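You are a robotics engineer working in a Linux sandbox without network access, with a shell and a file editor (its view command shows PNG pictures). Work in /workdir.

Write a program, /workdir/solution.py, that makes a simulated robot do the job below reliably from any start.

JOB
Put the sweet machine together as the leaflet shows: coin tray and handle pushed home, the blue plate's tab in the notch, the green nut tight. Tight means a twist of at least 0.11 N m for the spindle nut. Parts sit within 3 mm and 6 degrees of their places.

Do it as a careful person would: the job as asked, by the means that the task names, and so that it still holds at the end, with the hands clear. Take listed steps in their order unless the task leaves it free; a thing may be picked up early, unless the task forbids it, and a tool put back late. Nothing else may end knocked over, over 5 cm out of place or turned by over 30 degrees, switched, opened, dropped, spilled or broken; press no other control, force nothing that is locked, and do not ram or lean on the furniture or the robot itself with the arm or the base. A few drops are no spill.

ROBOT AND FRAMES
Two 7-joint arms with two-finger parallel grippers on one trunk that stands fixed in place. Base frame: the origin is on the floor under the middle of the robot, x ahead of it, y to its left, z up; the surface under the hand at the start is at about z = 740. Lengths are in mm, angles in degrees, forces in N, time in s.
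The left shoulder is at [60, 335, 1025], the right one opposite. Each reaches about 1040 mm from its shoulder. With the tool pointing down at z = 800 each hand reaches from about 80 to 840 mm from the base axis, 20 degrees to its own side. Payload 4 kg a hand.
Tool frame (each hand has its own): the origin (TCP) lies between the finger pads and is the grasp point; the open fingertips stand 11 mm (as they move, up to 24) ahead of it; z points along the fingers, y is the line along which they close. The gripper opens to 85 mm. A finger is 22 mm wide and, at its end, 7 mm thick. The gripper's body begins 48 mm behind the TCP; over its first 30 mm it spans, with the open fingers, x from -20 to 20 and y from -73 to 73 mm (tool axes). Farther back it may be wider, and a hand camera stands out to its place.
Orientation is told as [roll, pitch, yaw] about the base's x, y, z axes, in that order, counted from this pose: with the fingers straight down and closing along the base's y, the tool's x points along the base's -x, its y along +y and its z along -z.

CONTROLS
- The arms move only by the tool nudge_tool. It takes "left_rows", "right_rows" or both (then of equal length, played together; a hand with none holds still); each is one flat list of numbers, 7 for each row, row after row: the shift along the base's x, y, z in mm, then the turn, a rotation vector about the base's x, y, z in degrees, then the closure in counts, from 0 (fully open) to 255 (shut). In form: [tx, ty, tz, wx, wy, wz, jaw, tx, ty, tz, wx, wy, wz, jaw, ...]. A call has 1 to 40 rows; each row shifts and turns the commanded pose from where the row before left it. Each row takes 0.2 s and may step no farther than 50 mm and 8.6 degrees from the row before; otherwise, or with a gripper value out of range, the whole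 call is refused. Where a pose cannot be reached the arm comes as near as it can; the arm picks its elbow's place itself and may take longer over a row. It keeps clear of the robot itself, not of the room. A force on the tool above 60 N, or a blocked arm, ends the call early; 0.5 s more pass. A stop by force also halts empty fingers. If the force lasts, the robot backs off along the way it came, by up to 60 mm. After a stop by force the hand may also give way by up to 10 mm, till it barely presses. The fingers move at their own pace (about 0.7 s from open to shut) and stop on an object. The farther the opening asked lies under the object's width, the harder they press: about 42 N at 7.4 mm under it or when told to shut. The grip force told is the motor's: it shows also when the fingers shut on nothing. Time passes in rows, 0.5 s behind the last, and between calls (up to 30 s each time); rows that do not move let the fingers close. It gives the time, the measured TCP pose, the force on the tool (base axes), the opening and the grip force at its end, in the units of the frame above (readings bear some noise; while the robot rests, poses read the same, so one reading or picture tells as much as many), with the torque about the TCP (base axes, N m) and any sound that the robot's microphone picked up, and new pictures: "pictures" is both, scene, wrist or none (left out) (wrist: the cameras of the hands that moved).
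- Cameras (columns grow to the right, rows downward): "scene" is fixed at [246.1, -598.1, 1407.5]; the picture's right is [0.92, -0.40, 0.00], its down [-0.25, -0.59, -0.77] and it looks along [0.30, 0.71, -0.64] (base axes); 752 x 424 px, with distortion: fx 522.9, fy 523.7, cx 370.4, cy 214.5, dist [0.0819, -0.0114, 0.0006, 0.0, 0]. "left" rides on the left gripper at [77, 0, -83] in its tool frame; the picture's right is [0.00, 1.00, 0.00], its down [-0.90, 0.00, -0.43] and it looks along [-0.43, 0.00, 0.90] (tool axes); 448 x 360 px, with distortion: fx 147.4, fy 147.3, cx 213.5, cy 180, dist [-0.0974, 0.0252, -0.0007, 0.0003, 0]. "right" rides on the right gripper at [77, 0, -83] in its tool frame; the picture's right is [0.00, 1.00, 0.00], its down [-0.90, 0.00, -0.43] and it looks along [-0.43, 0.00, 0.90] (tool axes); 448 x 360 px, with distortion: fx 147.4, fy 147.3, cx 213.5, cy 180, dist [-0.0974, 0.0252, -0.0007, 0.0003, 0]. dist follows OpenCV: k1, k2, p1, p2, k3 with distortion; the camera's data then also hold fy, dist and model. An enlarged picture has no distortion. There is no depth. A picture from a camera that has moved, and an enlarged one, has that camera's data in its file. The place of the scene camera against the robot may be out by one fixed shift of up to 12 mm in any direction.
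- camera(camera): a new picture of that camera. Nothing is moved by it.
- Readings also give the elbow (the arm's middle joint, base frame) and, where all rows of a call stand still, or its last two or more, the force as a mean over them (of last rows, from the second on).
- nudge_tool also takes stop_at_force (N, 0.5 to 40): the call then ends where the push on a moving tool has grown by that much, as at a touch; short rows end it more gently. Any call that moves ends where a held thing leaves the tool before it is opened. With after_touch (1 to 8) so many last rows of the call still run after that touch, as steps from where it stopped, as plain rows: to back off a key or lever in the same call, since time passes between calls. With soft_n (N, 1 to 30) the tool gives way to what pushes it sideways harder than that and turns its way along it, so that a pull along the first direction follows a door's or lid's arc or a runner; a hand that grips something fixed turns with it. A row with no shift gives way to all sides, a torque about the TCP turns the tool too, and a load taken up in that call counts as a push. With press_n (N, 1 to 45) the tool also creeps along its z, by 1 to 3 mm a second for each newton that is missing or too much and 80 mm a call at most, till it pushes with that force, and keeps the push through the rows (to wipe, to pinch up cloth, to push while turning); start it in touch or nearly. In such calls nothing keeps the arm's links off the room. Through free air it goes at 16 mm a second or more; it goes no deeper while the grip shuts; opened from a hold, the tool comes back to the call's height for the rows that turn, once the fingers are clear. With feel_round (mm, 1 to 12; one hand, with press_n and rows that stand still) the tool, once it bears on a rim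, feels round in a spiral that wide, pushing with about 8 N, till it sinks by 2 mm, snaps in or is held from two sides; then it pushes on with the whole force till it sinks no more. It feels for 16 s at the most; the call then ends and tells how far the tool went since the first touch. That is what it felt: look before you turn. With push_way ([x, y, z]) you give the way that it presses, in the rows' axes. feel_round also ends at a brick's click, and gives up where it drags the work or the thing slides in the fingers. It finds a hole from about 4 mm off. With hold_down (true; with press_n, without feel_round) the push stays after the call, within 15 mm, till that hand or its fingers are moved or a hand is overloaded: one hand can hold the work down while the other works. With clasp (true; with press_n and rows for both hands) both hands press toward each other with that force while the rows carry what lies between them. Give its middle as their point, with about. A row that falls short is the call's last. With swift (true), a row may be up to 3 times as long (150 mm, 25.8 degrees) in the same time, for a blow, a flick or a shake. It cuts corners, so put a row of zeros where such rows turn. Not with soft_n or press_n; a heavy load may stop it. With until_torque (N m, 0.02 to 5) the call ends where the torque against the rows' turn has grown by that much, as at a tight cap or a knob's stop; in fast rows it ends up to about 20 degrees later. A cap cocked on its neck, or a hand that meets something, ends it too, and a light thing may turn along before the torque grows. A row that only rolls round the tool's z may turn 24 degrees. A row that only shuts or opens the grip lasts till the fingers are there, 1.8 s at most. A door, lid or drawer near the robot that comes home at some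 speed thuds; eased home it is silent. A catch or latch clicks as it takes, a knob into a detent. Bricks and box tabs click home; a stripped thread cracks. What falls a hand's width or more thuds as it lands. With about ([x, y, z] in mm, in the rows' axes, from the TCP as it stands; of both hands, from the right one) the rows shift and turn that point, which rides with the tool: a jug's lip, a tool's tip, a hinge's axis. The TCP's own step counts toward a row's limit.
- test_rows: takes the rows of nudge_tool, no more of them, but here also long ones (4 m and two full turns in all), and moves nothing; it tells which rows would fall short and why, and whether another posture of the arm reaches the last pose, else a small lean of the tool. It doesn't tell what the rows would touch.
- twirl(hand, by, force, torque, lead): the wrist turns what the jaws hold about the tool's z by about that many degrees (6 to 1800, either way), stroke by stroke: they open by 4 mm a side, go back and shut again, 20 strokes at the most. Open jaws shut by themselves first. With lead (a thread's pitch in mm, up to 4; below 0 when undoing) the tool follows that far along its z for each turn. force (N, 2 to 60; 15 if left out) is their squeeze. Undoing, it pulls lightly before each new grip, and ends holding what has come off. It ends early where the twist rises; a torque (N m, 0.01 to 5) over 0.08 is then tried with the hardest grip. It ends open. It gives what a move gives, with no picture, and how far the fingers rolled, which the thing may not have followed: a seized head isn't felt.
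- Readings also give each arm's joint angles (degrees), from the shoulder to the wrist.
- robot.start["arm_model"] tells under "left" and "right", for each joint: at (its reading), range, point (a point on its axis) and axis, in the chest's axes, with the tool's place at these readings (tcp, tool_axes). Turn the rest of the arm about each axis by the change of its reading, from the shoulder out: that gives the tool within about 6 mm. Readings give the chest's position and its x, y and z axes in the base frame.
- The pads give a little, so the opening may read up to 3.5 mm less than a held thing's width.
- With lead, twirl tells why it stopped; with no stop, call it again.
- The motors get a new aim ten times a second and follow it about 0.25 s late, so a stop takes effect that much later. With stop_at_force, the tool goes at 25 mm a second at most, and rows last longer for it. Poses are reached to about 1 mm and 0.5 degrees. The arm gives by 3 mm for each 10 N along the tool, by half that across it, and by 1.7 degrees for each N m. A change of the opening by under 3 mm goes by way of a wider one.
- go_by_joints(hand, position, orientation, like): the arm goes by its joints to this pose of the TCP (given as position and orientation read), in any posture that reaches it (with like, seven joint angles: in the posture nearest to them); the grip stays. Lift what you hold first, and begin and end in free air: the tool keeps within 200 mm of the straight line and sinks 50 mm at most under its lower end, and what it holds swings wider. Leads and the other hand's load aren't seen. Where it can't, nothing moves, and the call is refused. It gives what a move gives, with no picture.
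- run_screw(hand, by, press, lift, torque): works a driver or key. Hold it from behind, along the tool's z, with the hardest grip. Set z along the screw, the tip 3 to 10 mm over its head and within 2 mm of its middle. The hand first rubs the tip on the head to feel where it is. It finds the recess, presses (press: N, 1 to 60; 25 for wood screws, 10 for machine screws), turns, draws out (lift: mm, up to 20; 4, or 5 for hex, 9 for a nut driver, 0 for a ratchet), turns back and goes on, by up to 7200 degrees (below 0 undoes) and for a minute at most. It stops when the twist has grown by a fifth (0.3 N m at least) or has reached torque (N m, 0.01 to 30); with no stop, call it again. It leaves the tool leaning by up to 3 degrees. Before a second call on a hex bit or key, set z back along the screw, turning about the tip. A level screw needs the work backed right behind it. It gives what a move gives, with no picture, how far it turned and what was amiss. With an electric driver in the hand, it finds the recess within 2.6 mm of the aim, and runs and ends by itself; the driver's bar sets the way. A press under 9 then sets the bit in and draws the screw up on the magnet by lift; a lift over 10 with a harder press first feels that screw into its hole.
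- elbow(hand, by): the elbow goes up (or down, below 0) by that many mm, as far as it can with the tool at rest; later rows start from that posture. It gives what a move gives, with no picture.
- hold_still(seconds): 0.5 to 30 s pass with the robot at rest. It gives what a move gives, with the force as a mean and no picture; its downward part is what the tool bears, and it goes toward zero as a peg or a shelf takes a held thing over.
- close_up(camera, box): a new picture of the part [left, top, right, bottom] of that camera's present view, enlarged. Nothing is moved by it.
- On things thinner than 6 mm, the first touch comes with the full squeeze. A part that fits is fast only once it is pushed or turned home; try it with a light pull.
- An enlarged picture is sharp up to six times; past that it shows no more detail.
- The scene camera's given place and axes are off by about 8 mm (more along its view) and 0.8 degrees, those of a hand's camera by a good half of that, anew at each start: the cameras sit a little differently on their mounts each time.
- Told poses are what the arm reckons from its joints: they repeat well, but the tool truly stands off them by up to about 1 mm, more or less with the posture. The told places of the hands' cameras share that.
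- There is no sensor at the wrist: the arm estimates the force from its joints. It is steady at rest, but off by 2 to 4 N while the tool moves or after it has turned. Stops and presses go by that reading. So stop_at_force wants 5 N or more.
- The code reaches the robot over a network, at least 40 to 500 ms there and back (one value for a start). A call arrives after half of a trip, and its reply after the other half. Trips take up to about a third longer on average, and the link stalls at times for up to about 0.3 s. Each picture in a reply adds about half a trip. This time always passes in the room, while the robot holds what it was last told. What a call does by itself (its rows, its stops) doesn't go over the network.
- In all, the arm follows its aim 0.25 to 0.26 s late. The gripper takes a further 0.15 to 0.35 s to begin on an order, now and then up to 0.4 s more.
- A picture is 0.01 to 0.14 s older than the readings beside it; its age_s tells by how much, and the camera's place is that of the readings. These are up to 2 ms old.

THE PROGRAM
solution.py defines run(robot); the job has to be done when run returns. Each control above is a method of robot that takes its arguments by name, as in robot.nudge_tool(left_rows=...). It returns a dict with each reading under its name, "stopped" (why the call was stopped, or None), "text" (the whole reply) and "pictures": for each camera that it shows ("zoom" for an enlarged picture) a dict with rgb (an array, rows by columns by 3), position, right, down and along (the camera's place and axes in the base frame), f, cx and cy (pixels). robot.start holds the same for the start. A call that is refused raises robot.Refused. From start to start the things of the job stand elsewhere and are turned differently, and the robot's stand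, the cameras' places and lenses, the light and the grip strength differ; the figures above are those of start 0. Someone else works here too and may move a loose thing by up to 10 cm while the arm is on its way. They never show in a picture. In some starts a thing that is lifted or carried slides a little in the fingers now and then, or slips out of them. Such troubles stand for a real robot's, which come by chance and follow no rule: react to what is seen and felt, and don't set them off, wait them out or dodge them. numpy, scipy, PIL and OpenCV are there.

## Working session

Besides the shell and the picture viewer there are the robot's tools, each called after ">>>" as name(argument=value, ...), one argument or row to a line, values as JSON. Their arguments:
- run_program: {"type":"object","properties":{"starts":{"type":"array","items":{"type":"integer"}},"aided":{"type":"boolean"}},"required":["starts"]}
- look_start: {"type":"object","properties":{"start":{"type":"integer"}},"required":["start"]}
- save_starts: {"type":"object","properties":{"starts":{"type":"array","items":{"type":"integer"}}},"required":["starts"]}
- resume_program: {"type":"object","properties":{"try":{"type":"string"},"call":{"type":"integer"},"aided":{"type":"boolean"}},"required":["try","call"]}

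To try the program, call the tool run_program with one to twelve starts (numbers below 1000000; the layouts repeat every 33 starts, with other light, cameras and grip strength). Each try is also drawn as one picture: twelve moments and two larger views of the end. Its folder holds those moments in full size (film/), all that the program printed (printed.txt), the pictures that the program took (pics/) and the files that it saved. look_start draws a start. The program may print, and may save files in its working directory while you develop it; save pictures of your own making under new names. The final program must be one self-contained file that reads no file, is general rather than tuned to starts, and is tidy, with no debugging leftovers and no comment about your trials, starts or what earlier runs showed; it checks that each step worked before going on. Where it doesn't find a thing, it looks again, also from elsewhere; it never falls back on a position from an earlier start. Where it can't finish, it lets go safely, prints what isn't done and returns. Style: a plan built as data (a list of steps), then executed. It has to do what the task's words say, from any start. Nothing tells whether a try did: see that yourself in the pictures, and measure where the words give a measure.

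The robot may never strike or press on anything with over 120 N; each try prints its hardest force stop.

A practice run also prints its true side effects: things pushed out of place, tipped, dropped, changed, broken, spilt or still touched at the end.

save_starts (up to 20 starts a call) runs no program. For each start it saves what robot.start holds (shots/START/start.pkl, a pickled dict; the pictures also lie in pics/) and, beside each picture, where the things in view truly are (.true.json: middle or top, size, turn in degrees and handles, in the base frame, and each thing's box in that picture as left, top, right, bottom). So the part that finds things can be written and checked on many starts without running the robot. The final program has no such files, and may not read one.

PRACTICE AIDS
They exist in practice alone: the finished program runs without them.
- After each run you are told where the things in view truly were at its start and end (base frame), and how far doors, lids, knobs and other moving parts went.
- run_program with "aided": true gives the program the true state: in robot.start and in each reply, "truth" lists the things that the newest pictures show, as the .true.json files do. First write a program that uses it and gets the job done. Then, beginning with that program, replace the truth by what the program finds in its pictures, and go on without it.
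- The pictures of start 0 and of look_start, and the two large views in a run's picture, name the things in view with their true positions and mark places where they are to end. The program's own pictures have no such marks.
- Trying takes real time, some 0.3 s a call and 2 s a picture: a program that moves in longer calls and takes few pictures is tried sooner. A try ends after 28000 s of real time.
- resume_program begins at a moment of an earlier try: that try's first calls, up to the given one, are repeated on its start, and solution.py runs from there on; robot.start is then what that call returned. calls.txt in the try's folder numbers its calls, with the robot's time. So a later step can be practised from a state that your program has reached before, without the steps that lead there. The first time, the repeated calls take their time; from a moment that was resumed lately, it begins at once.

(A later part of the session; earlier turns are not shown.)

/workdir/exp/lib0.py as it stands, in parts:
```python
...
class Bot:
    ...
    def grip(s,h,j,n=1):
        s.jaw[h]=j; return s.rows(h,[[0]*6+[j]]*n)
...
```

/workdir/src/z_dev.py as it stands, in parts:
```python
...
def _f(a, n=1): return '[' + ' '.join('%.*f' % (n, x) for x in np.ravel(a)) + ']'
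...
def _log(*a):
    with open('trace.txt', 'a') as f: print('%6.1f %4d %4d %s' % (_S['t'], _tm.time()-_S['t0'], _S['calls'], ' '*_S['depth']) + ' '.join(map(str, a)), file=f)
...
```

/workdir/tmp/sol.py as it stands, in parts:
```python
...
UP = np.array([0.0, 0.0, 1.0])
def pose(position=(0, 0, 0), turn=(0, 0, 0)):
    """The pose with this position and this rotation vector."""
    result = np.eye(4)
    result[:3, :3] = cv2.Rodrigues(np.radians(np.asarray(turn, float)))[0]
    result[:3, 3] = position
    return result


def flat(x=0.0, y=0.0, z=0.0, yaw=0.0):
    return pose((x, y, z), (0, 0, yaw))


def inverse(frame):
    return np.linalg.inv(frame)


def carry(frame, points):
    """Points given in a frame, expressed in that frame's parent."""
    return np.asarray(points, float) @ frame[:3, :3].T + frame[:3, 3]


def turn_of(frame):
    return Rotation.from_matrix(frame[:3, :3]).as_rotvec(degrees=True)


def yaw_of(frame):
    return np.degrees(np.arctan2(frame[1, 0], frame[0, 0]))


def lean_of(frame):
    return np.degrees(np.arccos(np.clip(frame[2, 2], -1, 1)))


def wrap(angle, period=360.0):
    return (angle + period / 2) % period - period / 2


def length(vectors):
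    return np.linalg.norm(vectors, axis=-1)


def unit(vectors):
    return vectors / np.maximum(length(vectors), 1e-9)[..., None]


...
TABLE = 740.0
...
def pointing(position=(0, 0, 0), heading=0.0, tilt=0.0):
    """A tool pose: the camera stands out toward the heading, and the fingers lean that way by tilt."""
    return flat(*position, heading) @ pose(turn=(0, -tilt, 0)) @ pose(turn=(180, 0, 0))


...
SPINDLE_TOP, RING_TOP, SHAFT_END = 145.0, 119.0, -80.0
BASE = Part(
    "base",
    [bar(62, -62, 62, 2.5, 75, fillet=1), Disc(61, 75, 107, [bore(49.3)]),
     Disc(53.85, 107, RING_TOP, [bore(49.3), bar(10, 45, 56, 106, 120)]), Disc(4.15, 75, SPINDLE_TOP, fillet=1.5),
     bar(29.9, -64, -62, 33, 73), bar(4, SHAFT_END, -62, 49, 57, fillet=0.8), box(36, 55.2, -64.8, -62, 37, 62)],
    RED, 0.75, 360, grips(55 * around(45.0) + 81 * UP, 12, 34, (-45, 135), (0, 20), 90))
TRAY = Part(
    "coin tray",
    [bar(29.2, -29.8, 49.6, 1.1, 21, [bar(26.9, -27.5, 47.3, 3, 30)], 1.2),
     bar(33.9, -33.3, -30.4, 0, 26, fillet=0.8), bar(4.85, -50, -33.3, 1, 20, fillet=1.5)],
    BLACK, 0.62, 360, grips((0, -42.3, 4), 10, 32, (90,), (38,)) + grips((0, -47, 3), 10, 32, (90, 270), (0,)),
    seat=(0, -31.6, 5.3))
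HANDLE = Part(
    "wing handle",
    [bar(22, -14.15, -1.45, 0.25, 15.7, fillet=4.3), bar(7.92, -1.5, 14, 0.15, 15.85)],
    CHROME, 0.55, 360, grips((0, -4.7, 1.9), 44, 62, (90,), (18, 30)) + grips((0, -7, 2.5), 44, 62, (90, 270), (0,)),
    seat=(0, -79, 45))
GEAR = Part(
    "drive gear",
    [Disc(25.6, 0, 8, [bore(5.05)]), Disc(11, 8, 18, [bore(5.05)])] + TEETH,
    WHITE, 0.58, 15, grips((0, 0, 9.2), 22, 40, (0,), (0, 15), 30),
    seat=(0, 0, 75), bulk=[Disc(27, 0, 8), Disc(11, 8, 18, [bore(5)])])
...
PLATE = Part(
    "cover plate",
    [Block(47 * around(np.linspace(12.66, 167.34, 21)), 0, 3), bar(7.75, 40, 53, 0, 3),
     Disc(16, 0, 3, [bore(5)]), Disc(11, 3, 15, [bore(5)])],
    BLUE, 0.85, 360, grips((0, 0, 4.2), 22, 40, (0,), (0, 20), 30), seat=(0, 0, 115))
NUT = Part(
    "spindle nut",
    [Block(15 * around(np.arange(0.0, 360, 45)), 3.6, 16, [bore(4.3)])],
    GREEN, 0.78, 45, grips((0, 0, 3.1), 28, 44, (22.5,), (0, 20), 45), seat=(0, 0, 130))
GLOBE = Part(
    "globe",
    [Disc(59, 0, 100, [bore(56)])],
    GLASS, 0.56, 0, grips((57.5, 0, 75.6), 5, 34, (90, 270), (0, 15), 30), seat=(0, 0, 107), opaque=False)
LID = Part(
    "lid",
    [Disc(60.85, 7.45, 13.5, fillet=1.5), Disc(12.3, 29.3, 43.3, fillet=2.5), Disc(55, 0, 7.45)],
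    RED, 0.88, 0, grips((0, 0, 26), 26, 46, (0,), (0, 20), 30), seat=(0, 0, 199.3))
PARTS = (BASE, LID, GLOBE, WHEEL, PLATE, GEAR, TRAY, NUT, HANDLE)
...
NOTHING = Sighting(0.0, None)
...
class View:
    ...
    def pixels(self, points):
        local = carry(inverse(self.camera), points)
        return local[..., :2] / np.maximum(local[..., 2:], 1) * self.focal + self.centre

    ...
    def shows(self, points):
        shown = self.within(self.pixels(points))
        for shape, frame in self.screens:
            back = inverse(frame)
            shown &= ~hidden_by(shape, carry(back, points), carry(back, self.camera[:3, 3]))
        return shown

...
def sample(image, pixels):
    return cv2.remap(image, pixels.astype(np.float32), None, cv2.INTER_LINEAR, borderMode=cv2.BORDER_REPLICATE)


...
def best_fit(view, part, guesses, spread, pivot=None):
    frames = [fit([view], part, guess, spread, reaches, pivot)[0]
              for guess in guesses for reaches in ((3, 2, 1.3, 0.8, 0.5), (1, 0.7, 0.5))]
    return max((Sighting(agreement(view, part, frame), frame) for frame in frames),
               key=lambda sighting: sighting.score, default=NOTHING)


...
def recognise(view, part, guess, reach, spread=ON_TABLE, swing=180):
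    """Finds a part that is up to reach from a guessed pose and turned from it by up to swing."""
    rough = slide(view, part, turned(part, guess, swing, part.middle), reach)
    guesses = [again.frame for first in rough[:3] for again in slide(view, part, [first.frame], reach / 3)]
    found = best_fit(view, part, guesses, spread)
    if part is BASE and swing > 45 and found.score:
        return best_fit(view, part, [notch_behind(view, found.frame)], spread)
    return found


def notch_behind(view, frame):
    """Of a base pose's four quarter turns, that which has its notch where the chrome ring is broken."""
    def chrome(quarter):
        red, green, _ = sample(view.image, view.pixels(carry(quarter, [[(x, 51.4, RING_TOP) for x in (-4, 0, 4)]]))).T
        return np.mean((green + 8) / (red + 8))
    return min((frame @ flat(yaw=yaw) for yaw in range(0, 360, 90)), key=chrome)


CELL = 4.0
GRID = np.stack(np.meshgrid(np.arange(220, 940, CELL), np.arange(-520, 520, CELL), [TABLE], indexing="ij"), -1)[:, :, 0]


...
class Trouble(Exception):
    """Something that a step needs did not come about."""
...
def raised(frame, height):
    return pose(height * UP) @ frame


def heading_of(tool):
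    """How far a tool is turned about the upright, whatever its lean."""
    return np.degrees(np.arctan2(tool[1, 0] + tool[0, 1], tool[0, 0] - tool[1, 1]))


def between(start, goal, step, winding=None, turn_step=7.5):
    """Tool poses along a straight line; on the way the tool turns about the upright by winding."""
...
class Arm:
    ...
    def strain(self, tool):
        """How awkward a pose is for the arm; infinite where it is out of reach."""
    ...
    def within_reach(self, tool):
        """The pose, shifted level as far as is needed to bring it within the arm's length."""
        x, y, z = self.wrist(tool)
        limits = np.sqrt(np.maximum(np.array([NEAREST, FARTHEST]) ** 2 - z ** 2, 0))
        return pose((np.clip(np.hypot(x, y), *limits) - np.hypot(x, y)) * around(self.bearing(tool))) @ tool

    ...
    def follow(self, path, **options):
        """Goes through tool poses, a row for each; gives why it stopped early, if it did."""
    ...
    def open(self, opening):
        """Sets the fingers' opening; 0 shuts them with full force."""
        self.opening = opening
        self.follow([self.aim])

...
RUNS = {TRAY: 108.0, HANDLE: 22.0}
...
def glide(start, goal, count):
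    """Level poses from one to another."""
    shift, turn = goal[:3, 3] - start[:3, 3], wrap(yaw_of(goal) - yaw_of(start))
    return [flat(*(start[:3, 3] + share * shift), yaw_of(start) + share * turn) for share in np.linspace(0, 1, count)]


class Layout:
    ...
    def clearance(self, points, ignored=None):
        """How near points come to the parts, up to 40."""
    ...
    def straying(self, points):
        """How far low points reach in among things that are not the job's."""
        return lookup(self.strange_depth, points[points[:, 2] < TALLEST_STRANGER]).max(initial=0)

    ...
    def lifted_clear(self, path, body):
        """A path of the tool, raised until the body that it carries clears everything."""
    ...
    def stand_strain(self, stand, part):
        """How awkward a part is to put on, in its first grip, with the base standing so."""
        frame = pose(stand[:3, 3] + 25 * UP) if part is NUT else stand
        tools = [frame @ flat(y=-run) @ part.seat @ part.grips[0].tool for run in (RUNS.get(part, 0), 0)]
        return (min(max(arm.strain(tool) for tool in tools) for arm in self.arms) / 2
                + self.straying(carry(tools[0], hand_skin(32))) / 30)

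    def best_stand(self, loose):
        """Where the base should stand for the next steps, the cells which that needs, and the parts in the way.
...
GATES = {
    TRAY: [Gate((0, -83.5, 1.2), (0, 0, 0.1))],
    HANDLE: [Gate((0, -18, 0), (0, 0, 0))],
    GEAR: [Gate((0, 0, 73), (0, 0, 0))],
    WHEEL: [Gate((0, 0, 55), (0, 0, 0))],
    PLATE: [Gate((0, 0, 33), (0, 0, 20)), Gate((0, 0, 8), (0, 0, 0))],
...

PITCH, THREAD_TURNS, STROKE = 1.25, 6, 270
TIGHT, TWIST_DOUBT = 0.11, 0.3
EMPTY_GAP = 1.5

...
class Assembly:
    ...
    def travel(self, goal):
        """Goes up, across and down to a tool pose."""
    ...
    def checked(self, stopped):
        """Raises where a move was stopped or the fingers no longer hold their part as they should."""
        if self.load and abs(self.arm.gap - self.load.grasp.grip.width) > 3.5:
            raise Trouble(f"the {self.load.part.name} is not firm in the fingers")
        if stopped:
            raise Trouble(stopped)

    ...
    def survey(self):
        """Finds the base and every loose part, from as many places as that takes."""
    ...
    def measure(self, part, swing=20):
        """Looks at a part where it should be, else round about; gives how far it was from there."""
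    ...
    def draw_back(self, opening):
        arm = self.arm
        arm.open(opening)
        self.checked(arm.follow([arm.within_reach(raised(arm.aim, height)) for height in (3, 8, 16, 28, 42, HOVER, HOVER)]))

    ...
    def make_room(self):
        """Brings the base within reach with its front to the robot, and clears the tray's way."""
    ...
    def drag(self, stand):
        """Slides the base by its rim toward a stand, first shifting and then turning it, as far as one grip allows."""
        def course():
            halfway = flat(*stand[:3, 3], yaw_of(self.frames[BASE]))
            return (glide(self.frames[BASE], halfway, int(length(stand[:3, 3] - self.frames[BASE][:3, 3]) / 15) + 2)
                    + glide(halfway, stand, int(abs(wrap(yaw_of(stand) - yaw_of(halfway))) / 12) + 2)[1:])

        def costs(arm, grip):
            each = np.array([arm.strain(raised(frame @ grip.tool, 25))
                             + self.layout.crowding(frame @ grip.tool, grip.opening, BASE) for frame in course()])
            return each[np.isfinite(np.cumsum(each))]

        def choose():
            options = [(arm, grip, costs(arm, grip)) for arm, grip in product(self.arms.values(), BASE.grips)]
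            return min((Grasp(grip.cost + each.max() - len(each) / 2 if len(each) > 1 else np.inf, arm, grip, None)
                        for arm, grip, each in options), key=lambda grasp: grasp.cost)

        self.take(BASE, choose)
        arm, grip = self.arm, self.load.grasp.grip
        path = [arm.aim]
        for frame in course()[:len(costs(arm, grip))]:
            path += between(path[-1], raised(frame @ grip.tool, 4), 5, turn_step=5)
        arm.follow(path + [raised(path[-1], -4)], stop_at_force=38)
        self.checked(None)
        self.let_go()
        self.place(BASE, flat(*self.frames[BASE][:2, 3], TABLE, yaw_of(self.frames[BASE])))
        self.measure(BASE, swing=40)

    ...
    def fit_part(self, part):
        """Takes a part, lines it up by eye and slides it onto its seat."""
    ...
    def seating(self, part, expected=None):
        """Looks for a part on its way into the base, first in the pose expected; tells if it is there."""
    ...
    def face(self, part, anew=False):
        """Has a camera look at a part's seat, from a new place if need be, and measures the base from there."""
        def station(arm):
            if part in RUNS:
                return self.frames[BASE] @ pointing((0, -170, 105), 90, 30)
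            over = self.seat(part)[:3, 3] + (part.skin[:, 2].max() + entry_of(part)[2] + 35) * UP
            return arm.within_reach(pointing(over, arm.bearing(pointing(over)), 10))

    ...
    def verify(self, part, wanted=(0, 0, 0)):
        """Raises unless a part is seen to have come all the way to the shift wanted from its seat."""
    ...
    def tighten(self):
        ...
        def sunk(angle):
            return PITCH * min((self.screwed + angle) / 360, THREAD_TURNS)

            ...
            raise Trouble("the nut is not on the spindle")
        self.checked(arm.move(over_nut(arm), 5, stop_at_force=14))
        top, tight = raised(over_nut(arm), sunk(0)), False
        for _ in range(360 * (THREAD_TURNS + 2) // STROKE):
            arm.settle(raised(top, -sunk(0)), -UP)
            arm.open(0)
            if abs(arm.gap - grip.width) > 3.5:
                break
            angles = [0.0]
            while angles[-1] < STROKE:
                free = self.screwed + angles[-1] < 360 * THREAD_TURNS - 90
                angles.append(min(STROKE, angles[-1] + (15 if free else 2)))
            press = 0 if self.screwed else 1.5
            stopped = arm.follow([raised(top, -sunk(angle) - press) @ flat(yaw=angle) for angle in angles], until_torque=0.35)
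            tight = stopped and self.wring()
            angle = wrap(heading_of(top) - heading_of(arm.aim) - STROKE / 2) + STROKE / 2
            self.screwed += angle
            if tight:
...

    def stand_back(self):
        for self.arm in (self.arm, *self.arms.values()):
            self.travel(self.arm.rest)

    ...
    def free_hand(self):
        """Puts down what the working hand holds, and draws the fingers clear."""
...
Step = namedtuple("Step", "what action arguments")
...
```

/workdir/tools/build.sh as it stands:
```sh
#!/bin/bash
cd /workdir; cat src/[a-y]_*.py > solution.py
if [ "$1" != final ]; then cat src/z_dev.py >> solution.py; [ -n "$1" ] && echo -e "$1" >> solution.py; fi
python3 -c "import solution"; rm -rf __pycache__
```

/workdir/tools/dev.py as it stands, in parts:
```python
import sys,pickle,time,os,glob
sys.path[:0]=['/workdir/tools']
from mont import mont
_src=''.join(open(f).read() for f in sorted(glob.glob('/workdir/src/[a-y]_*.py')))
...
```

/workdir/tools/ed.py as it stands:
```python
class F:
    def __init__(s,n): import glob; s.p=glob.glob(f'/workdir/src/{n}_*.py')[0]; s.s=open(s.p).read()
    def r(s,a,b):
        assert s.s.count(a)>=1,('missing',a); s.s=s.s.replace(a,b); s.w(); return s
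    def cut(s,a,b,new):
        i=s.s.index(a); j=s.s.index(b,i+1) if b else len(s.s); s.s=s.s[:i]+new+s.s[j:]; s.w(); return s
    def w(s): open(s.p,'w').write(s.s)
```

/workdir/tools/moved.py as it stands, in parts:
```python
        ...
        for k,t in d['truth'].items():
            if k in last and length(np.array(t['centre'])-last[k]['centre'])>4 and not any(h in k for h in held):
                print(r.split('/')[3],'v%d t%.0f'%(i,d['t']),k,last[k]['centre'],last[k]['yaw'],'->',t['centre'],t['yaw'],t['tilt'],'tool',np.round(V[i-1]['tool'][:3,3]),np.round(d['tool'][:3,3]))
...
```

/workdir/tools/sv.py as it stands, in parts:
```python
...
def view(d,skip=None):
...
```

```bash
cd /workdir/tools && sed -i "s/if k in last and/if any(k.endswith(n) for n in PN) and k in last and/" moved.py && python3 moved.py 025 026 028 | cut -c1-190 | head -12; cat > /tmp/e.py <<'EOF'
from ed import F
f=F('f')
f.cut('            angles = [0.0]\n','    def stand_back','''            free, angles = 360 * THREAD_TURNS - 90 - self.screwed, [0.0]
            while angles[-1] < STROKE:
                angles.append(min(STROKE, angles[-1] + (15 if angles[-1] < free else 2)))
            press = 0 if self.screwed else 1.5
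            stopped = arm.follow([raised(top, -sunk(angle) - press) @ flat(yaw=angle) for angle in angles],
                                 until_torque=0.7 if free > STROKE else 0.35)
            if stopped:
                arm.follow([arm.aim @ flat(yaw=angle) for angle in (0.5, 1, 1.5, 2, 2, 2)])
            twist = arm.twist
            arm.open(grip.opening)
            angle = wrap(heading_of(top) - heading_of(arm.aim) - STROKE / 2) + STROKE / 2
            self.screwed += angle
            tight = stopped and twist - arm.twist > 2.5 * TIGHT
            _log('STROKE %.0f relief %.2f' % (self.screwed, twist - arm.twist), bool(stopped))
            if tight:
                break
            top = top @ flat(yaw=wrap(angle, NUT.period))
            self.checked(arm.follow([arm.aim @ flat(yaw=back) for back in np.linspace(0, wrap(angle, NUT.period) - angle, 14)]))
        self.draw_back(grip.opening)
        if not tight:
            raise Trouble("the nut does not come tight")
        self.verify(NUT)
        self.verify(PLATE)

''')
f.r('''PITCH, THREAD_TURNS, STROKE = 1.25, 6, 270
TIGHT, TWIST_DOUBT = 0.11, 0.3
''','''PITCH, THREAD_TURNS, STROKE, TIGHT = 1.25, 6, 270, 0.11
''')
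f.r('''stop_at_force=38)
        self.checked(None)
''','''stop_at_force=38)
''')
F('b').r("81 * UP, 12, 34,","81 * UP, 13.5, 34,")
c=F('c')
c.cut('def notch_behind','CELL = ','''def notch_behind(view, frame):
    """Of a base pose's four quarter turns, those that have the notch where the chrome ring is or may be broken."""
    quarters = np.array([frame @ flat(yaw=yaw) for yaw in range(0, 360, 90)])
    points = np.array([carry(quarter, [(x, 51.4, RING_TOP) for x in (-4, 0, 4)]) for quarter in quarters])
    red, green, _ = sample(view.image, view.pixels(points)).mean(1).T + 8
    shown = view.shows(points[:, 1])
    broken = shown & (green / red < 0.75 * np.max(shown * green / red))
    return quarters[broken if broken.any() else ~shown]


''')
c.r('''        return best_fit(view, part, [notch_behind(view, found.frame)], spread)''','''        quarters = notch_behind(view, found.frame)
        return best_fit(view, part, quarters, spread) if len(quarters) == 1 else NOTHING''')
EOF
PYTHONPATH=. python3 /tmp/e.py; grep -E " \. [ng] l" ../runs/028_start0/trace.txt | awk '$1>130 && $1<540' | awk '$7>9' | sed -E 's/^ *([0-9.]+).*-> (\[[^]]*\]) (\[[^]]*\]).* q (\[[^]]*\]).*/\1 \2 \3 \4/; s/\.[0-9]//g' | awk 'NR<18 || NR>32' | head -26
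```

```text
028_start0 v96 t617 sweet machine lid [636.0, -172.0, 761.0] -178.0 -> [643.0, -176.0, 761.0] -175.0 0 tool [ 628. -173.  846.] [ 615.  -21. 1026.]
028_start1 v43 t174 sweet machine base [648.0, -26.0, 813.0] 98.0 -> [644.0, -50.0, 813.0] -137.0 0 tool [665.  21. 901.] [ 491. -120. 1069.]
028_start1 v43 t174 sweet machine lid [641.0, -196.0, 761.0] -90.0 -> [648.0, -205.0, 762.0] -97.0 0 tool [665.  21. 901.] [ 491. -120. 1069.]
028_start2 v37 t161 sweet machine base [749.0, 89.0, 813.0] 90.0 -> [710.0, 125.0, 813.0] 89.0 0 tool [700. 130. 900.] [662. 166. 902.]
028_start3 v16 t58 pocket wheel [543.0, 87.0, 751.0] -83.0 -> [561.0, 33.0, 751.0] -83.0 0 tool [529.  97. 840.] [526.  53. 832.]
028_start4 v38 t143 coin tray [485.0, -69.0, 753.0] 34.0 -> [470.0, -127.0, 753.0] 36.0 0 tool [501.  56. 827.] [ 518. -115.  823.]
028_start4 v42 t166 coin tray [470.0, -127.0, 753.0] 36.0 -> [474.0, -130.0, 753.0] 37.0 0 tool [ 506. -173.  823.] [599.  86. 845.]
028_start4 v68 t320 sweet machine base [747.0, 25.0, 813.0] -113.0 -> [665.0, 44.0, 813.0] -119.0 0 tool [726.  69. 902.] [647.  88. 903.]
028_start5 v50 t206 coin tray [475.0, -112.0, 753.0] -75.0 -> [486.0, -24.0, 753.0] -62.0 0 tool [487.  64. 829.] [ 422. -127.  822.]
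149 [528 -7 774] [-0 37 172] [70 51 32 113 -16 -7 -30]
169 [491 -2 878] [-0 17 172] [64 35 32 99 -14 35 -21]
198 [329 430 1088] [0 0 179] [67 -19 66 103 18 85 -4]
504 [595 159 893] [-0 0 90] [165 -58 112 76 52 79 39]
515 [597 160 1118] [0 0 91] [175 -48 109 41 48 111 52]
518 [556 150 866] [0 0 91] [164 -57 112 86 54 73 31]
```

```bash
cd /workdir/tools && cat > /tmp/e.py <<'EOF'
from ed import F
e=F('e')
e.cut('    def lifted_clear(','    def best_grasp','''    def lifted_clear(self, path, body, low):
        """A path of the tool, raised so that the body it carries clears everything; if low, no sooner than need be."""
        allowed = max(self.straying(carry(end, body)) for end in (path[0], path[-1])) + 10
        ends, heights = (path[0][2, 3], path[-1][2, 3]), []
        for tool in path:
            for height in count(min(ends), 10):
                points = carry(at_height(tool, height), body)
                if points[:, 2].min() > TABLE + 20 and self.straying(points) <= allowed and self.clearance(points) > 18:
                    heights.append(height)
                    break
        heights = np.max([[ends[0]] + heights[:-1], heights, heights[1:] + [ends[1]]], 0)
        rising, falling = np.maximum.accumulate(heights), np.maximum.accumulate(heights[::-1])[::-1]
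        straight = np.maximum([tool[2, 3] for tool in path], heights[1:-1].max(initial=heights.min()))
        return [at_height(tool, height) for tool, height in zip(path, np.minimum(rising, falling) if low else straight)]

''')
F('a').r("from itertools import product","from itertools import count, pairwise, product").r("""    count = int(np.ceil(length(end - start) / pitch))
    return start + np.outer((np.arange(count) + 0.5) / count, end - start)""","""    pieces = int(np.ceil(length(end - start) / pitch))
    return start + np.outer((np.arange(pieces) + 0.5) / pieces, end - start)""")
e.r("def glide(start, goal, count):","def glide(start, goal, number):").r("np.linspace(0, 1, count)]","np.linspace(0, 1, number)]")
e.r('''        heights = np.max([[ends[0]] + heights[:-1], heights, heights[1:] + [ends[1]]], 0)
        rising, falling = np.maximum.accumulate(heights), np.maximum.accumulate(heights[::-1])[::-1]
        straight = np.maximum([tool[2, 3] for tool in path], heights[1:-1].max(initial=heights.min()))
        return [at_height(tool, height) for tool, height in zip(path, np.minimum(rising, falling) if low else straight)]
''','''        if not low:
            return [at_height(tool, max(tool[2, 3], *heights)) for tool in path]
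        heights = np.max([[ends[0]] + heights[:-1], heights, heights[1:] + [ends[1]]], 0)
        heights = np.minimum(np.maximum.accumulate(heights), np.maximum.accumulate(heights[::-1])[::-1])
        return [at_height(tool, height) for tool, height in zip(path, heights)]
''')
d=F('d')
d.r('''def heading_of(''','''def at_height(frame, height):
    return raised(frame, height - frame[2, 3])


def heading_of(''')
d.r("    count = int(max(","    rows = int(max(").r("np.arange(1, count + 1) / count]","np.arange(1, rows + 1) / rows]")
d.r("pointing((330, 430 * self.outward, 1090))","pointing((470, 490 * self.outward, 1010))")
f=F('f')
f.cut('''            across = self.layout''','''            if arm.can_follow''','''            across = self.layout.lifted_clear([arm.aim] + between(arm.aim, goal, step, winding), body, low=bool(self.load))
            path = [arm.within_reach(tool) for ends in pairwise([arm.aim, *across, goal, goal])
                    for tool in between(*ends, 1.3 * step)]
''')
f.r("raised(tool, max(TABLE + 380 - tool[2, 3], 0))","at_height(tool, max(TABLE + 330, tool[2, 3]))")
f.r("raised(found.frame, TABLE - found.frame[2, 3])","at_height(found.frame, TABLE)")
f.r('''        merits, views = {part: 0.0 for part in PARTS if part not in self.fitted}, []
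''','''        merits, views = {part: 0.0 for part in self.loose() + [BASE] * (len(self.fitted) < 3)}, []
''')
f.r("self.loose() + [BASE] * (len(self.fitted) < 3)","[BASE] * (GEAR not in self.fitted) + self.loose()")
f.r("self.layout.best_stand([part for part in PARTS[1:] if part not in self.fitted])","self.layout.best_stand(self.loose())")
f.r('''    # ------------------------------------------------------------ moving
''','''    def loose(self):
        return [part for part in PARTS if part is not BASE and part not in self.fitted]

    # ------------------------------------------------------------ moving
''')
f.r("up, back = (70, 15) if part in RUNS else (22, 0 if part is GLOBE else part.radius + 10)","up, back = {TRAY: (50, 15), HANDLE: (45, 15), GLOBE: (15, 0)}.get(part, (22, part.radius + 10))")
f.r('''    def tool_at(self, shift):''','''    def keep_home(self, part):
        """Looks at a part that was fitted earlier, and fits it again if it has come loose."""
        self.doubtful = part
        if part in self.fitted and self.is_home(part):
            self.doubtful = None
        else:
            self.fit_part(part)

    def tool_at(self, shift):''')
f.cut('    def verify(self','    def tighten','''    def is_home(self, part, wanted=(0, 0, 0)):
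        """Looks whether a part has come all the way to the shift wanted from its seat."""
        self.face(part)
        seat = self.seat(part) @ pose(wanted)
        expected = seat if part in RUNS else seat @ flat(yaw=yaw_of(inverse(seat) @ self.frames[part]))
        if not self.seating(part, expected):
            raise Trouble(f"the {part.name} is not to be seen in its place")
        relative = inverse(seat) @ self.frames[part]
        short = np.max((carry(relative, part.skin) - part.skin) @ unit(np.array(GATES[part][0].before)))
        angle = length(turn_of(relative)) if part.period == 360 else lean_of(relative)
        _log('VERIFY', part.name, _f(relative[:3, 3]), _f(turn_of(relative)), '%.1f' % short)
        return short < 2.8 and angle < 5.5

    def verify(self, part, wanted=(0, 0, 0)):
        if not self.is_home(part, wanted):
            raise Trouble(f"the {part.name} does not sit right")

''')
f.cut('''    Step("push the wing handle home"''','''    Step("put the drive gear''','''    Step("bring the spindle within reach", Assembly.make_room, ()),
    Step("see that the coin tray is still home", Assembly.keep_home, (TRAY,)),
    Step("push the wing handle home", Assembly.fit_part, (HANDLE,)),
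''')
f.r('''    Step("take the hands away"''','''    Step("see that the coin tray is still home", Assembly.keep_home, (TRAY,)),
    Step("see that the wing handle is still home", Assembly.keep_home, (HANDLE,)),
    Step("take the hands away"''')
f.r('''        if part not in (GLOBE, LID):
            self.measure(BASE)''','''        if part not in (GLOBE, LID):
            self.measure(BASE)''')
e.r('''                cost += nut_cost
''','''                cost += nut_cost + self.stand_strain(stand, HANDLE)
''')
EOF
PYTHONPATH=. python3 /tmp/e.py; ./build.sh; python3 sv.py 028_start2 64 raw 64 raw 028_start4 65
```

```text
(no output)
```

View /workdir/tmp/a.png

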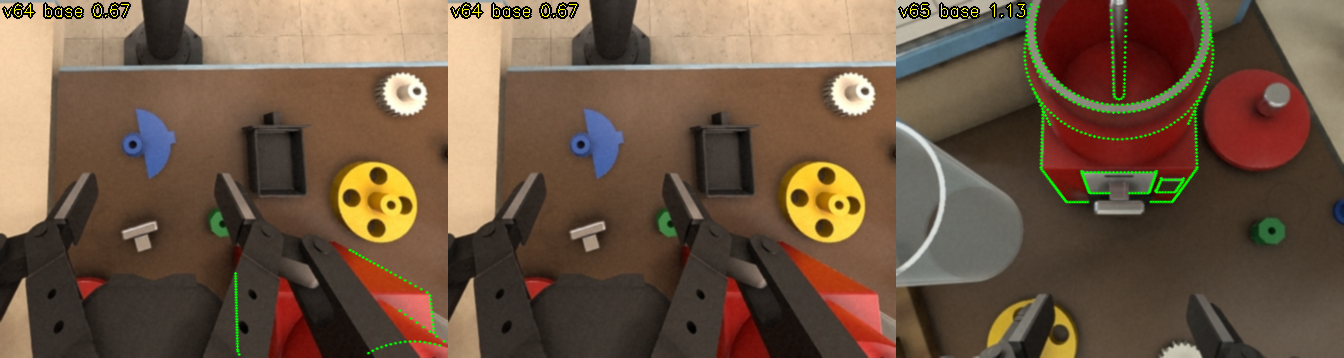

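```bash
cd /workdir/tools && cat > /tmp/e.py <<'EOF'
from ed import F
f=F('f')
f.r('''                return self.frames[BASE] @ pointing((0, -170, 105), 90, 30)''','''                return arm.within_reach(self.frames[BASE] @ pointing((0, -170, 105), 90, 30))''')
f.r('''            self.arm.opening = 85
            self.travel(station(self.arm))''','''            if np.isinf(self.arm.strain(station(self.arm))):
                raise Trouble(f"cannot get a view of the {part.name}'s place")
            self.arm.opening = 85
            self.travel(station(self.arm))''')
f.r('''                self.fitted.append(part)
        self.survey()
''','''                self.fitted.append(part)
            else:
                self.doubtful = None
        self.survey()
        if len(self.calibrated) == len(self.arms) and not self.fitted:
            self.make_room()
''')
f.r("ATTEMPTS = 3","ATTEMPTS = 4")
f.r('''            print("Not done: "''','''            with suppress(Trouble, robot.Refused):
                job.free_hand()
                job.stand_back()
            print("Not done: "''')
F('a').r("from functools","from contextlib import suppress\nfrom functools")
EOF
PYTHONPATH=. python3 /tmp/e.py; ./build.sh
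```

```text
(no output)
```

>>> run_program(
  starts=[2,4,6,8,13,15],
  aided=true,
)

```text
start 2: the program ran to its end; ended at 336 s after 177 calls; force stops 0; side effects: none; picture: runs/029_start2/film.png
truly, at the start (base frame, mm): sweet machine base middle [749.0, 89.0, 813.0], turned 90.0 degrees; coin tray middle [492.0, 77.0, 753.0], turned 108.0 degrees; wing handle middle [626.0, -48.0, 748.0], turned -74.0 degrees; drive gear middle [457.0, 289.0, 749.0], turned 114.0 degrees; pocket wheel middle [590.0, 236.0, 751.0], turned -99.0 degrees; cover plate middle [515.0, -40.0, 747.0], turned 10.0 degrees; sweet machine globe middle [767.0, 262.0, 790.0], turned -93.0 degrees; sweet machine lid middle [735.0, -114.0, 761.0], turned -176.0 degrees; spindle nut middle [611.0, 47.0, 748.0], turned -60.0 degrees; square post middle [640.0, 380.0, 841.0], turned -90.0 degrees; brass thumb nut middle [500.0, 410.0, 748.0], turned 90.0 degrees; brass thumb nut middle [535.0, 350.0, 748.0], turned 90.0 degrees; square post middle [720.0, 380.0, 841.0], turned -90.0 degrees; peg hook middle [567.0, 551.0, 769.0], turned -90.0 degrees; post block middle [680.0, 380.0, 754.0], turned -90.0 degrees; peg hook middle [567.0, 617.0, 769.0], turned -90.0 degrees
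truly, at the end (base frame, mm): sweet machine base middle [747.0, 104.0, 813.0], turned -40.0 degrees; coin tray middle [532.0, 68.0, 753.0], turned -90.0 degrees; wing handle middle [796.0, -13.0, 748.0], turned -99.0 degrees; drive gear middle [457.0, 289.0, 749.0], turned 114.0 degrees; pocket wheel middle [590.0, 236.0, 751.0], turned -99.0 degrees; cover plate middle [515.0, -40.0, 747.0], turned 10.0 degrees; sweet machine globe middle [767.0, 262.0, 790.0], turned -93.0 degrees; sweet machine lid middle [735.0, -114.0, 761.0], turned -176.0 degrees; spindle nut middle [567.0, -99.0, 748.0], turned -60.0 degrees; square post middle [640.0, 380.0, 841.0], turned -90.0 degrees; brass thumb nut middle [500.0, 410.0, 748.0], turned 90.0 degrees; peg hook middle [567.0, 551.0, 769.0], turned -90.0 degrees; bottle cap middle [594.0, -460.0, 749.0], turned 90.0 degrees; bottle cap middle [582.0, -400.0, 749.0], turned 90.0 degrees; peg hook middle [567.0, 617.0, 769.0], turned -90.0 degrees; brass thumb nut middle [535.0, 350.0, 748.0], turned 90.0 degrees
push the coin tray home: the base is not where it was
push the coin tray home: the base is not where it was
push the coin tray home: the base is not where it was
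push the coin tray home: the base is not where it was
Not done: push the coin tray home; bring the spindle within reach; see that the coin tray is still home; push the wing handle home; put the drive gear on the spindle; put the pocket wheel on the spindle; put the cover plate on, its tab in the notch; put the nut on the spindle; tighten the nut; put the globe on; put the lid on; see that the coin tray is still home; see that the wing handle is still home; take the hands away
t 335.6 real 247 views 61

start 4: the program ran to its end; ended at 799 s after 473 calls; force stops 0; side effects: none; picture: runs/029_start4/film.png
truly, at the start (base frame, mm): sweet machine base middle [747.0, 25.0, 813.0], turned -113.0 degrees; coin tray middle [485.0, -69.0, 753.0], turned 34.0 degrees; wing handle middle [584.0, -15.0, 748.0], turned 113.0 degrees; drive gear middle [529.0, 57.0, 749.0], turned 5.0 degrees; pocket wheel middle [589.0, 194.0, 751.0], turned -93.0 degrees; cover plate middle [571.0, -208.0, 747.0], turned 136.0 degrees; sweet machine globe middle [733.0, 216.0, 790.0], turned -88.0 degrees; sweet machine lid middle [725.0, -138.0, 761.0], turned -90.0 degrees; spindle nut middle [600.0, -91.0, 748.0], turned -94.0 degrees; square post middle [640.0, 330.0, 841.0], turned -90.0 degrees; brass thumb nut middle [535.0, 300.0, 748.0], turned 90.0 degrees; brass thumb nut middle [500.0, 360.0, 748.0], turned 90.0 degrees; bottle cap middle [582.0, -330.0, 749.0], turned 90.0 degrees; small soy sauce bottle middle [685.0, -310.0, 801.0], turned 3.0 degrees; square post middle [720.0, 330.0, 841.0], turned -90.0 degrees; bottle cap middle [594.0, -390.0, 749.0], turned 90.0 degrees
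truly, at the end (base frame, mm): sweet machine base middle [663.0, 62.0, 813.0], turned -106.0 degrees; coin tray middle [641.0, 69.0, 758.0], turned -106.0 degrees; wing handle middle [584.0, -15.0, 748.0], turned 113.0 degrees; drive gear middle [503.0, 78.0, 749.0], turned 29.0 degrees; pocket wheel middle [589.0, 194.0, 751.0], turned -93.0 degrees; cover plate middle [571.0, -208.0, 747.0], turned 136.0 degrees; sweet machine globe middle [733.0, 216.0, 790.0], turned -88.0 degrees; sweet machine lid middle [725.0, -138.0, 761.0], turned -90.0 degrees; spindle nut middle [600.0, -91.0, 748.0], turned -94.0 degrees; peg hook middle [567.0, 501.0, 769.0], turned -90.0 degrees; peg hook middle [567.0, 567.0, 769.0], turned -90.0 degrees; hook bar middle [472.0, 600.0, 753.0], turned -90.0 degrees; bottle cap middle [582.0, -450.0, 749.0], turned 90.0 degrees; bottle cap middle [594.0, -510.0, 749.0], turned 90.0 degrees; brass thumb nut middle [500.0, 360.0, 748.0], turned 90.0 degrees; square post middle [640.0, 330.0, 841.0], turned -90.0 degrees
push the coin tray home: stopped in row 8 (right hand): the force on the tool changed by as much as was asked; the commanded pose now lies on the row's line, as far along as the tool got
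push the coin tray home: the coin tray does not go in
push the coin tray home: the coin tray does not go in
push the wing handle home: no room to move the wing handle to
push the wing handle home: no room to move the wing handle to
push the wing handle home: no room to move the wing handle to
push the wing handle home: no room to move the wing handle to
Not done: push the wing handle home; put the drive gear on the spindle; put the pocket wheel on the spindle; put the cover plate on, its tab in the notch; put the nut on the spindle; tighten the nut; put the globe on; put the lid on; see that the coin tray is still home; see that the wing handle is still home; take the hands away
t 798.5 real 650 views 137

start 6: the program ran to its end; ended at 1137 s after 661 calls; force stops 0; side effects: none; picture: runs/029_start6/film.png
truly, at the start (base frame, mm): sweet machine base middle [556.0, -40.0, 813.0], turned 81.0 degrees; coin tray middle [395.0, -100.0, 753.0], turned 145.0 degrees; wing handle middle [435.0, 91.0, 748.0], turned -171.0 degrees; drive gear middle [393.0, 30.0, 749.0], turned -90.0 degrees; pocket wheel middle [454.0, 191.0, 751.0], turned -41.0 degrees; cover plate middle [706.0, 11.0, 747.0], turned -92.0 degrees; sweet machine globe middle [636.0, 158.0, 790.0], turned -61.0 degrees; sweet machine lid middle [639.0, -200.0, 762.0], turned -2.0 degrees; spindle nut middle [331.0, 54.0, 748.0], turned -177.0 degrees; square post middle [540.0, 330.0, 841.0], turned -90.0 degrees; brass thumb nut middle [435.0, 300.0, 748.0], turned 90.0 degrees; square post middle [620.0, 330.0, 841.0], turned -90.0 degrees; brass thumb nut middle [400.0, 360.0, 748.0], turned 90.0 degrees; small soy sauce bottle middle [585.0, -310.0, 801.0],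 turned 3.0 degrees; post block middle [580.0, 330.0, 754.0], turned -90.0 degrees; bottle cap middle [482.0, -330.0, 749.0], turned 90.0 degrees
truly, at the end (base frame, mm): sweet machine base middle [531.0, -41.0, 813.0], turned -47.0 degrees; coin tray middle [516.0, -58.0, 758.0], turned -47.0 degrees; wing handle middle [479.0, -89.0, 792.0], turned -47.0 degrees; drive gear middle [539.0, -35.0, 824.0], turned -98.0 degrees; pocket wheel middle [538.0, -35.0, 844.0], turned -46.0 degrees; cover plate middle [552.0, -23.0, 862.0], turned -50.0 degrees; sweet machine globe middle [538.0, -36.0, 897.0], turned -79.0 degrees; sweet machine lid middle [537.0, -37.0, 960.0], turned 8.0 degrees; spindle nut middle [538.0, -35.0, 878.0], turned 177.0 degrees; peg hook middle [467.0, 501.0, 769.0], turned -90.0 degrees; square post middle [540.0, 330.0, 841.0], turned -90.0 degrees; peg hook middle [467.0, 567.0, 769.0], turned -90.0 degrees; bottle cap middle [494.0, -510.0, 749.0], turned 90.0 degrees; bottle cap middle [482.0, -450.0, 749.0], turned 90.0 degrees; small cooking oil bottle middle [585.0, -385.0, 801.0], turned -16.0 degrees; bottle cap middle [494.0, -390.0, 749.0], turned 90.0 degrees
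put the cover plate on, its tab in the notch: the cover plate does not sit right
put the cover plate on, its tab in the notch: the cover plate does not sit right
put the cover plate on, its tab in the notch: the cover plate does not sit right
tighten the nut: the nut does not come tight
see that the coin tray is still home: the coin tray is not to be seen in its place
see that the coin tray is still home: found no coin tray
see that the coin tray is still home: no room to move the coin tray to
see that the coin tray is still home: found no coin tray
Not done: see that the coin tray is still home; see that the wing handle is still home; take the hands away
t 1136.9 real 862 views 182

start 8: the program ran to its end; ended at 739 s after 461 calls; force stops 0; side effects: none; picture: runs/029_start8/film.png
truly, at the start (base frame, mm): sweet machine base middle [725.0, -40.0, 813.0], turned -103.0 degrees; coin tray middle [565.0, -43.0, 753.0], turned -85.0 degrees; wing handle middle [535.0, 36.0, 748.0], turned -38.0 degrees; drive gear middle [457.0, 211.0, 749.0], turned -119.0 degrees; pocket wheel middle [566.0, 163.0, 751.0], turned -12.0 degrees; cover plate middle [525.0, -149.0, 747.0], turned -18.0 degrees; sweet machine globe middle [748.0, 148.0, 790.0], turned -22.0 degrees; sweet machine lid middle [722.0, -233.0, 762.0], turned 53.0 degrees; spindle nut middle [449.0, 3.0, 748.0], turned -92.0 degrees; square post middle [640.0, 280.0, 841.0], turned -90.0 degrees; brass thumb nut middle [500.0, 310.0, 748.0], turned 90.0 degrees; brass thumb nut middle [535.0, 250.0, 748.0], turned 90.0 degrees; square post middle [720.0, 280.0, 841.0], turned -90.0 degrees; peg hook middle [567.0, 451.0, 769.0], turned -90.0 degrees; bottle cap middle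 [582.0, -380.0, 749.0], turned 90.0 degrees
truly, at the end (base frame, mm): sweet machine base middle [688.0, -72.0, 813.0], turned -101.0 degrees; coin tray middle [664.0, -70.0, 758.0], turned -100.0 degrees; wing handle middle [618.0, -60.0, 792.0], turned -101.0 degrees; drive gear middle [697.0, -75.0, 824.0], turned -102.0 degrees; pocket wheel middle [696.0, -74.0, 844.0], turned -9.0 degrees; cover plate middle [715.0, -77.0, 862.0], turned -102.0 degrees; sweet machine globe middle [696.0, -75.0, 897.0], turned -30.0 degrees; sweet machine lid middle [697.0, -76.0, 960.0], turned 70.0 degrees; spindle nut middle [697.0, -74.0, 878.0], turned -101.0 degrees; hook bar middle [472.0, 550.0, 753.0], turned -90.0 degrees; peg hook middle [567.0, 517.0, 769.0], turned -90.0 degrees; peg hook middle [567.0, 451.0, 769.0], turned -90.0 degrees; bottle cap middle [582.0, -500.0, 749.0], turned 90.0 degrees; peg hook middle [567.0, 583.0, 769.0], turned -90.0 degrees; bottle cap middle [594.0, -440.0, 749.0], turned 90.0 degrees; hook rest middle [595.0, 550.0, 754.0], turned -90.0 degrees
push the coin tray home: stopped in row 9 (right hand): the force on the tool changed by as much as was asked; the commanded pose now lies on the row's line, as far along as the tool got
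see that the coin tray is still home: the coin tray is not to be seen in its place
see that the coin tray is still home: no room to move the coin tray to
see that the coin tray is still home: no room to move the coin tray to
see that the coin tray is still home: no room to move the coin tray to
Not done: see that the coin tray is still home; see that the wing handle is still home; take the hands away
t 739.2 real 629 views 132

start 13: the program ran to its end; ended at 786 s after 513 calls; force stops 0; side effects: none; picture: runs/029_start13/film.png
truly, at the start (base frame, mm): sweet machine base middle [750.0, 24.0, 813.0], turned -92.0 degrees; coin tray middle [482.0, 186.0, 753.0], turned 93.0 degrees; wing handle middle [509.0, 96.0, 748.0], turned 108.0 degrees; drive gear middle [462.0, 283.0, 749.0], turned 39.0 degrees; pocket wheel middle [610.0, 193.0, 751.0], turned -86.0 degrees; cover plate middle [526.0, -140.0, 747.0], turned 16.0 degrees; sweet machine globe middle [750.0, 192.0, 790.0], turned -103.0 degrees; sweet machine lid middle [753.0, -134.0, 761.0], turned -77.0 degrees; spindle nut middle [634.0, 63.0, 748.0], turned -52.0 degrees; square post middle [640.0, 330.0, 841.0], turned -90.0 degrees; brass thumb nut middle [535.0, 300.0, 748.0], turned 90.0 degrees; brass thumb nut middle [500.0, 360.0, 748.0], turned 90.0 degrees; square post middle [720.0, 330.0, 841.0], turned -90.0 degrees; post block middle [680.0, 330.0, 754.0], turned -90.0 degrees; peg hook middle [567.0, 501.0, 769.0], turned -90.0 degrees; bottle cap middle [582.0, -330.0, 749.0], turned 90.0 degrees
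truly, at the end (base frame, mm): sweet machine base middle [667.0, 49.0, 813.0], turned -86.0 degrees; coin tray middle [644.0, 47.0, 758.0], turned -85.0 degrees; wing handle middle [597.0, 44.0, 792.0], turned -86.0 degrees; drive gear middle [677.0, 50.0, 824.0], turned 29.0 degrees; pocket wheel middle [676.0, 50.0, 844.0], turned -86.0 degrees; cover plate middle [695.0, 51.0, 862.0], turned -89.0 degrees; sweet machine globe middle [676.0, 49.0, 897.0], turned -100.0 degrees; sweet machine lid middle [675.0, 49.0, 960.0], turned -41.0 degrees; spindle nut middle [676.0, 50.0, 878.0], turned -86.0 degrees; peg hook middle [567.0, 501.0, 769.0], turned -90.0 degrees; peg hook middle [567.0, 567.0, 769.0], turned -90.0 degrees; hook bar middle [472.0, 600.0, 753.0], turned -90.0 degrees; bottle cap middle [582.0, -450.0, 749.0], turned 90.0 degrees; bottle cap middle [594.0, -510.0, 749.0], turned 90.0 degrees; brass thumb nut middle [500.0, 360.0, 748.0], turned 90.0 degrees; square post middle [640.0, 330.0, 841.0], turned -90.0 degrees
push the coin tray home: stopped in row 8 (left hand): the force on the tool changed by as much as was asked; the commanded pose now lies on the row's line, as far along as the tool got
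put the lid on: the lid is not to be seen in its place
put the lid on: found no lid
put the lid on: found no lid
put the lid on: found no lid
Not done: put the lid on; see that the coin tray is still home; see that the wing handle is still home; take the hands away
t 785.5 real 626 views 134

start 15: the program ran to its end; ended at 876 s after 457 calls; force stops 0; side effects: none; picture: runs/029_start15/film.png
truly, at the start (base frame, mm): sweet machine base middle [773.0, -17.0, 813.0], turned 179.0 degrees; coin tray middle [599.0, -259.0, 753.0], turned 71.0 degrees; wing handle middle [557.0, 194.0, 748.0], turned -77.0 degrees; drive gear middle [498.0, 85.0, 749.0], turned -4.0 degrees; pocket wheel middle [547.0, -103.0, 751.0], turned -92.0 degrees; cover plate middle [652.0, -48.0, 747.0], turned -84.0 degrees; sweet machine globe middle [687.0, 156.0, 790.0], turned 103.0 degrees; sweet machine lid middle [767.0, -197.0, 761.0], turned -87.0 degrees; spindle nut middle [497.0, -208.0, 748.0], turned -19.0 degrees; small soy sauce bottle middle [685.0, -360.0, 801.0], turned 3.0 degrees; bottle cap middle [582.0, -380.0, 749.0], turned 90.0 degrees; square post middle [640.0, 280.0, 841.0], turned -90.0 degrees; brass thumb nut middle [535.0, 250.0, 748.0], turned 90.0 degrees; brass thumb nut middle [500.0, 310.0, 748.0], turned 90.0 degrees; bottle cap middle [594.0, -440.0, 749.0], turned 90.0 degrees; small cooking oil bottle middle [685.0, -435.0, 801.0], turned -16.0 degrees
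truly, at the end (base frame, mm): sweet machine base middle [639.0, 7.0, 813.0], turned -109.0 degrees; coin tray middle [616.0, 15.0, 758.0], turned -109.0 degrees; wing handle middle [572.0, 31.0, 792.0], turned -109.0 degrees; drive gear middle [647.0, 4.0, 824.0], turned 6.0 degrees; pocket wheel middle [647.0, 4.0, 844.0], turned -110.0 degrees; cover plate middle [665.0, -2.0, 862.0], turned -111.0 degrees; sweet machine globe middle [646.0, 4.0, 897.0], turned 84.0 degrees; sweet machine lid middle [647.0, 4.0, 960.0], turned -75.0 degrees; spindle nut middle [647.0, 4.0, 878.0], turned -19.0 degrees; hook bar middle [472.0, 550.0, 753.0], turned -90.0 degrees; peg hook middle [567.0, 517.0, 769.0], turned -90.0 degrees; peg hook middle [567.0, 451.0, 769.0], turned -90.0 degrees; bottle cap middle [582.0, -500.0, 749.0], turned 90.0 degrees; peg hook middle [567.0, 583.0, 769.0], turned -90.0 degrees; bottle cap middle [594.0, -440.0, 749.0], turned 90.0 degrees; hook rest middle [595.0, 550.0, 754.0], turned -90.0 degrees
put the cover plate on, its tab in the notch: the cover plate does not sit right
The sweet machine is put together.
t 876.3 real 645 views 117
```

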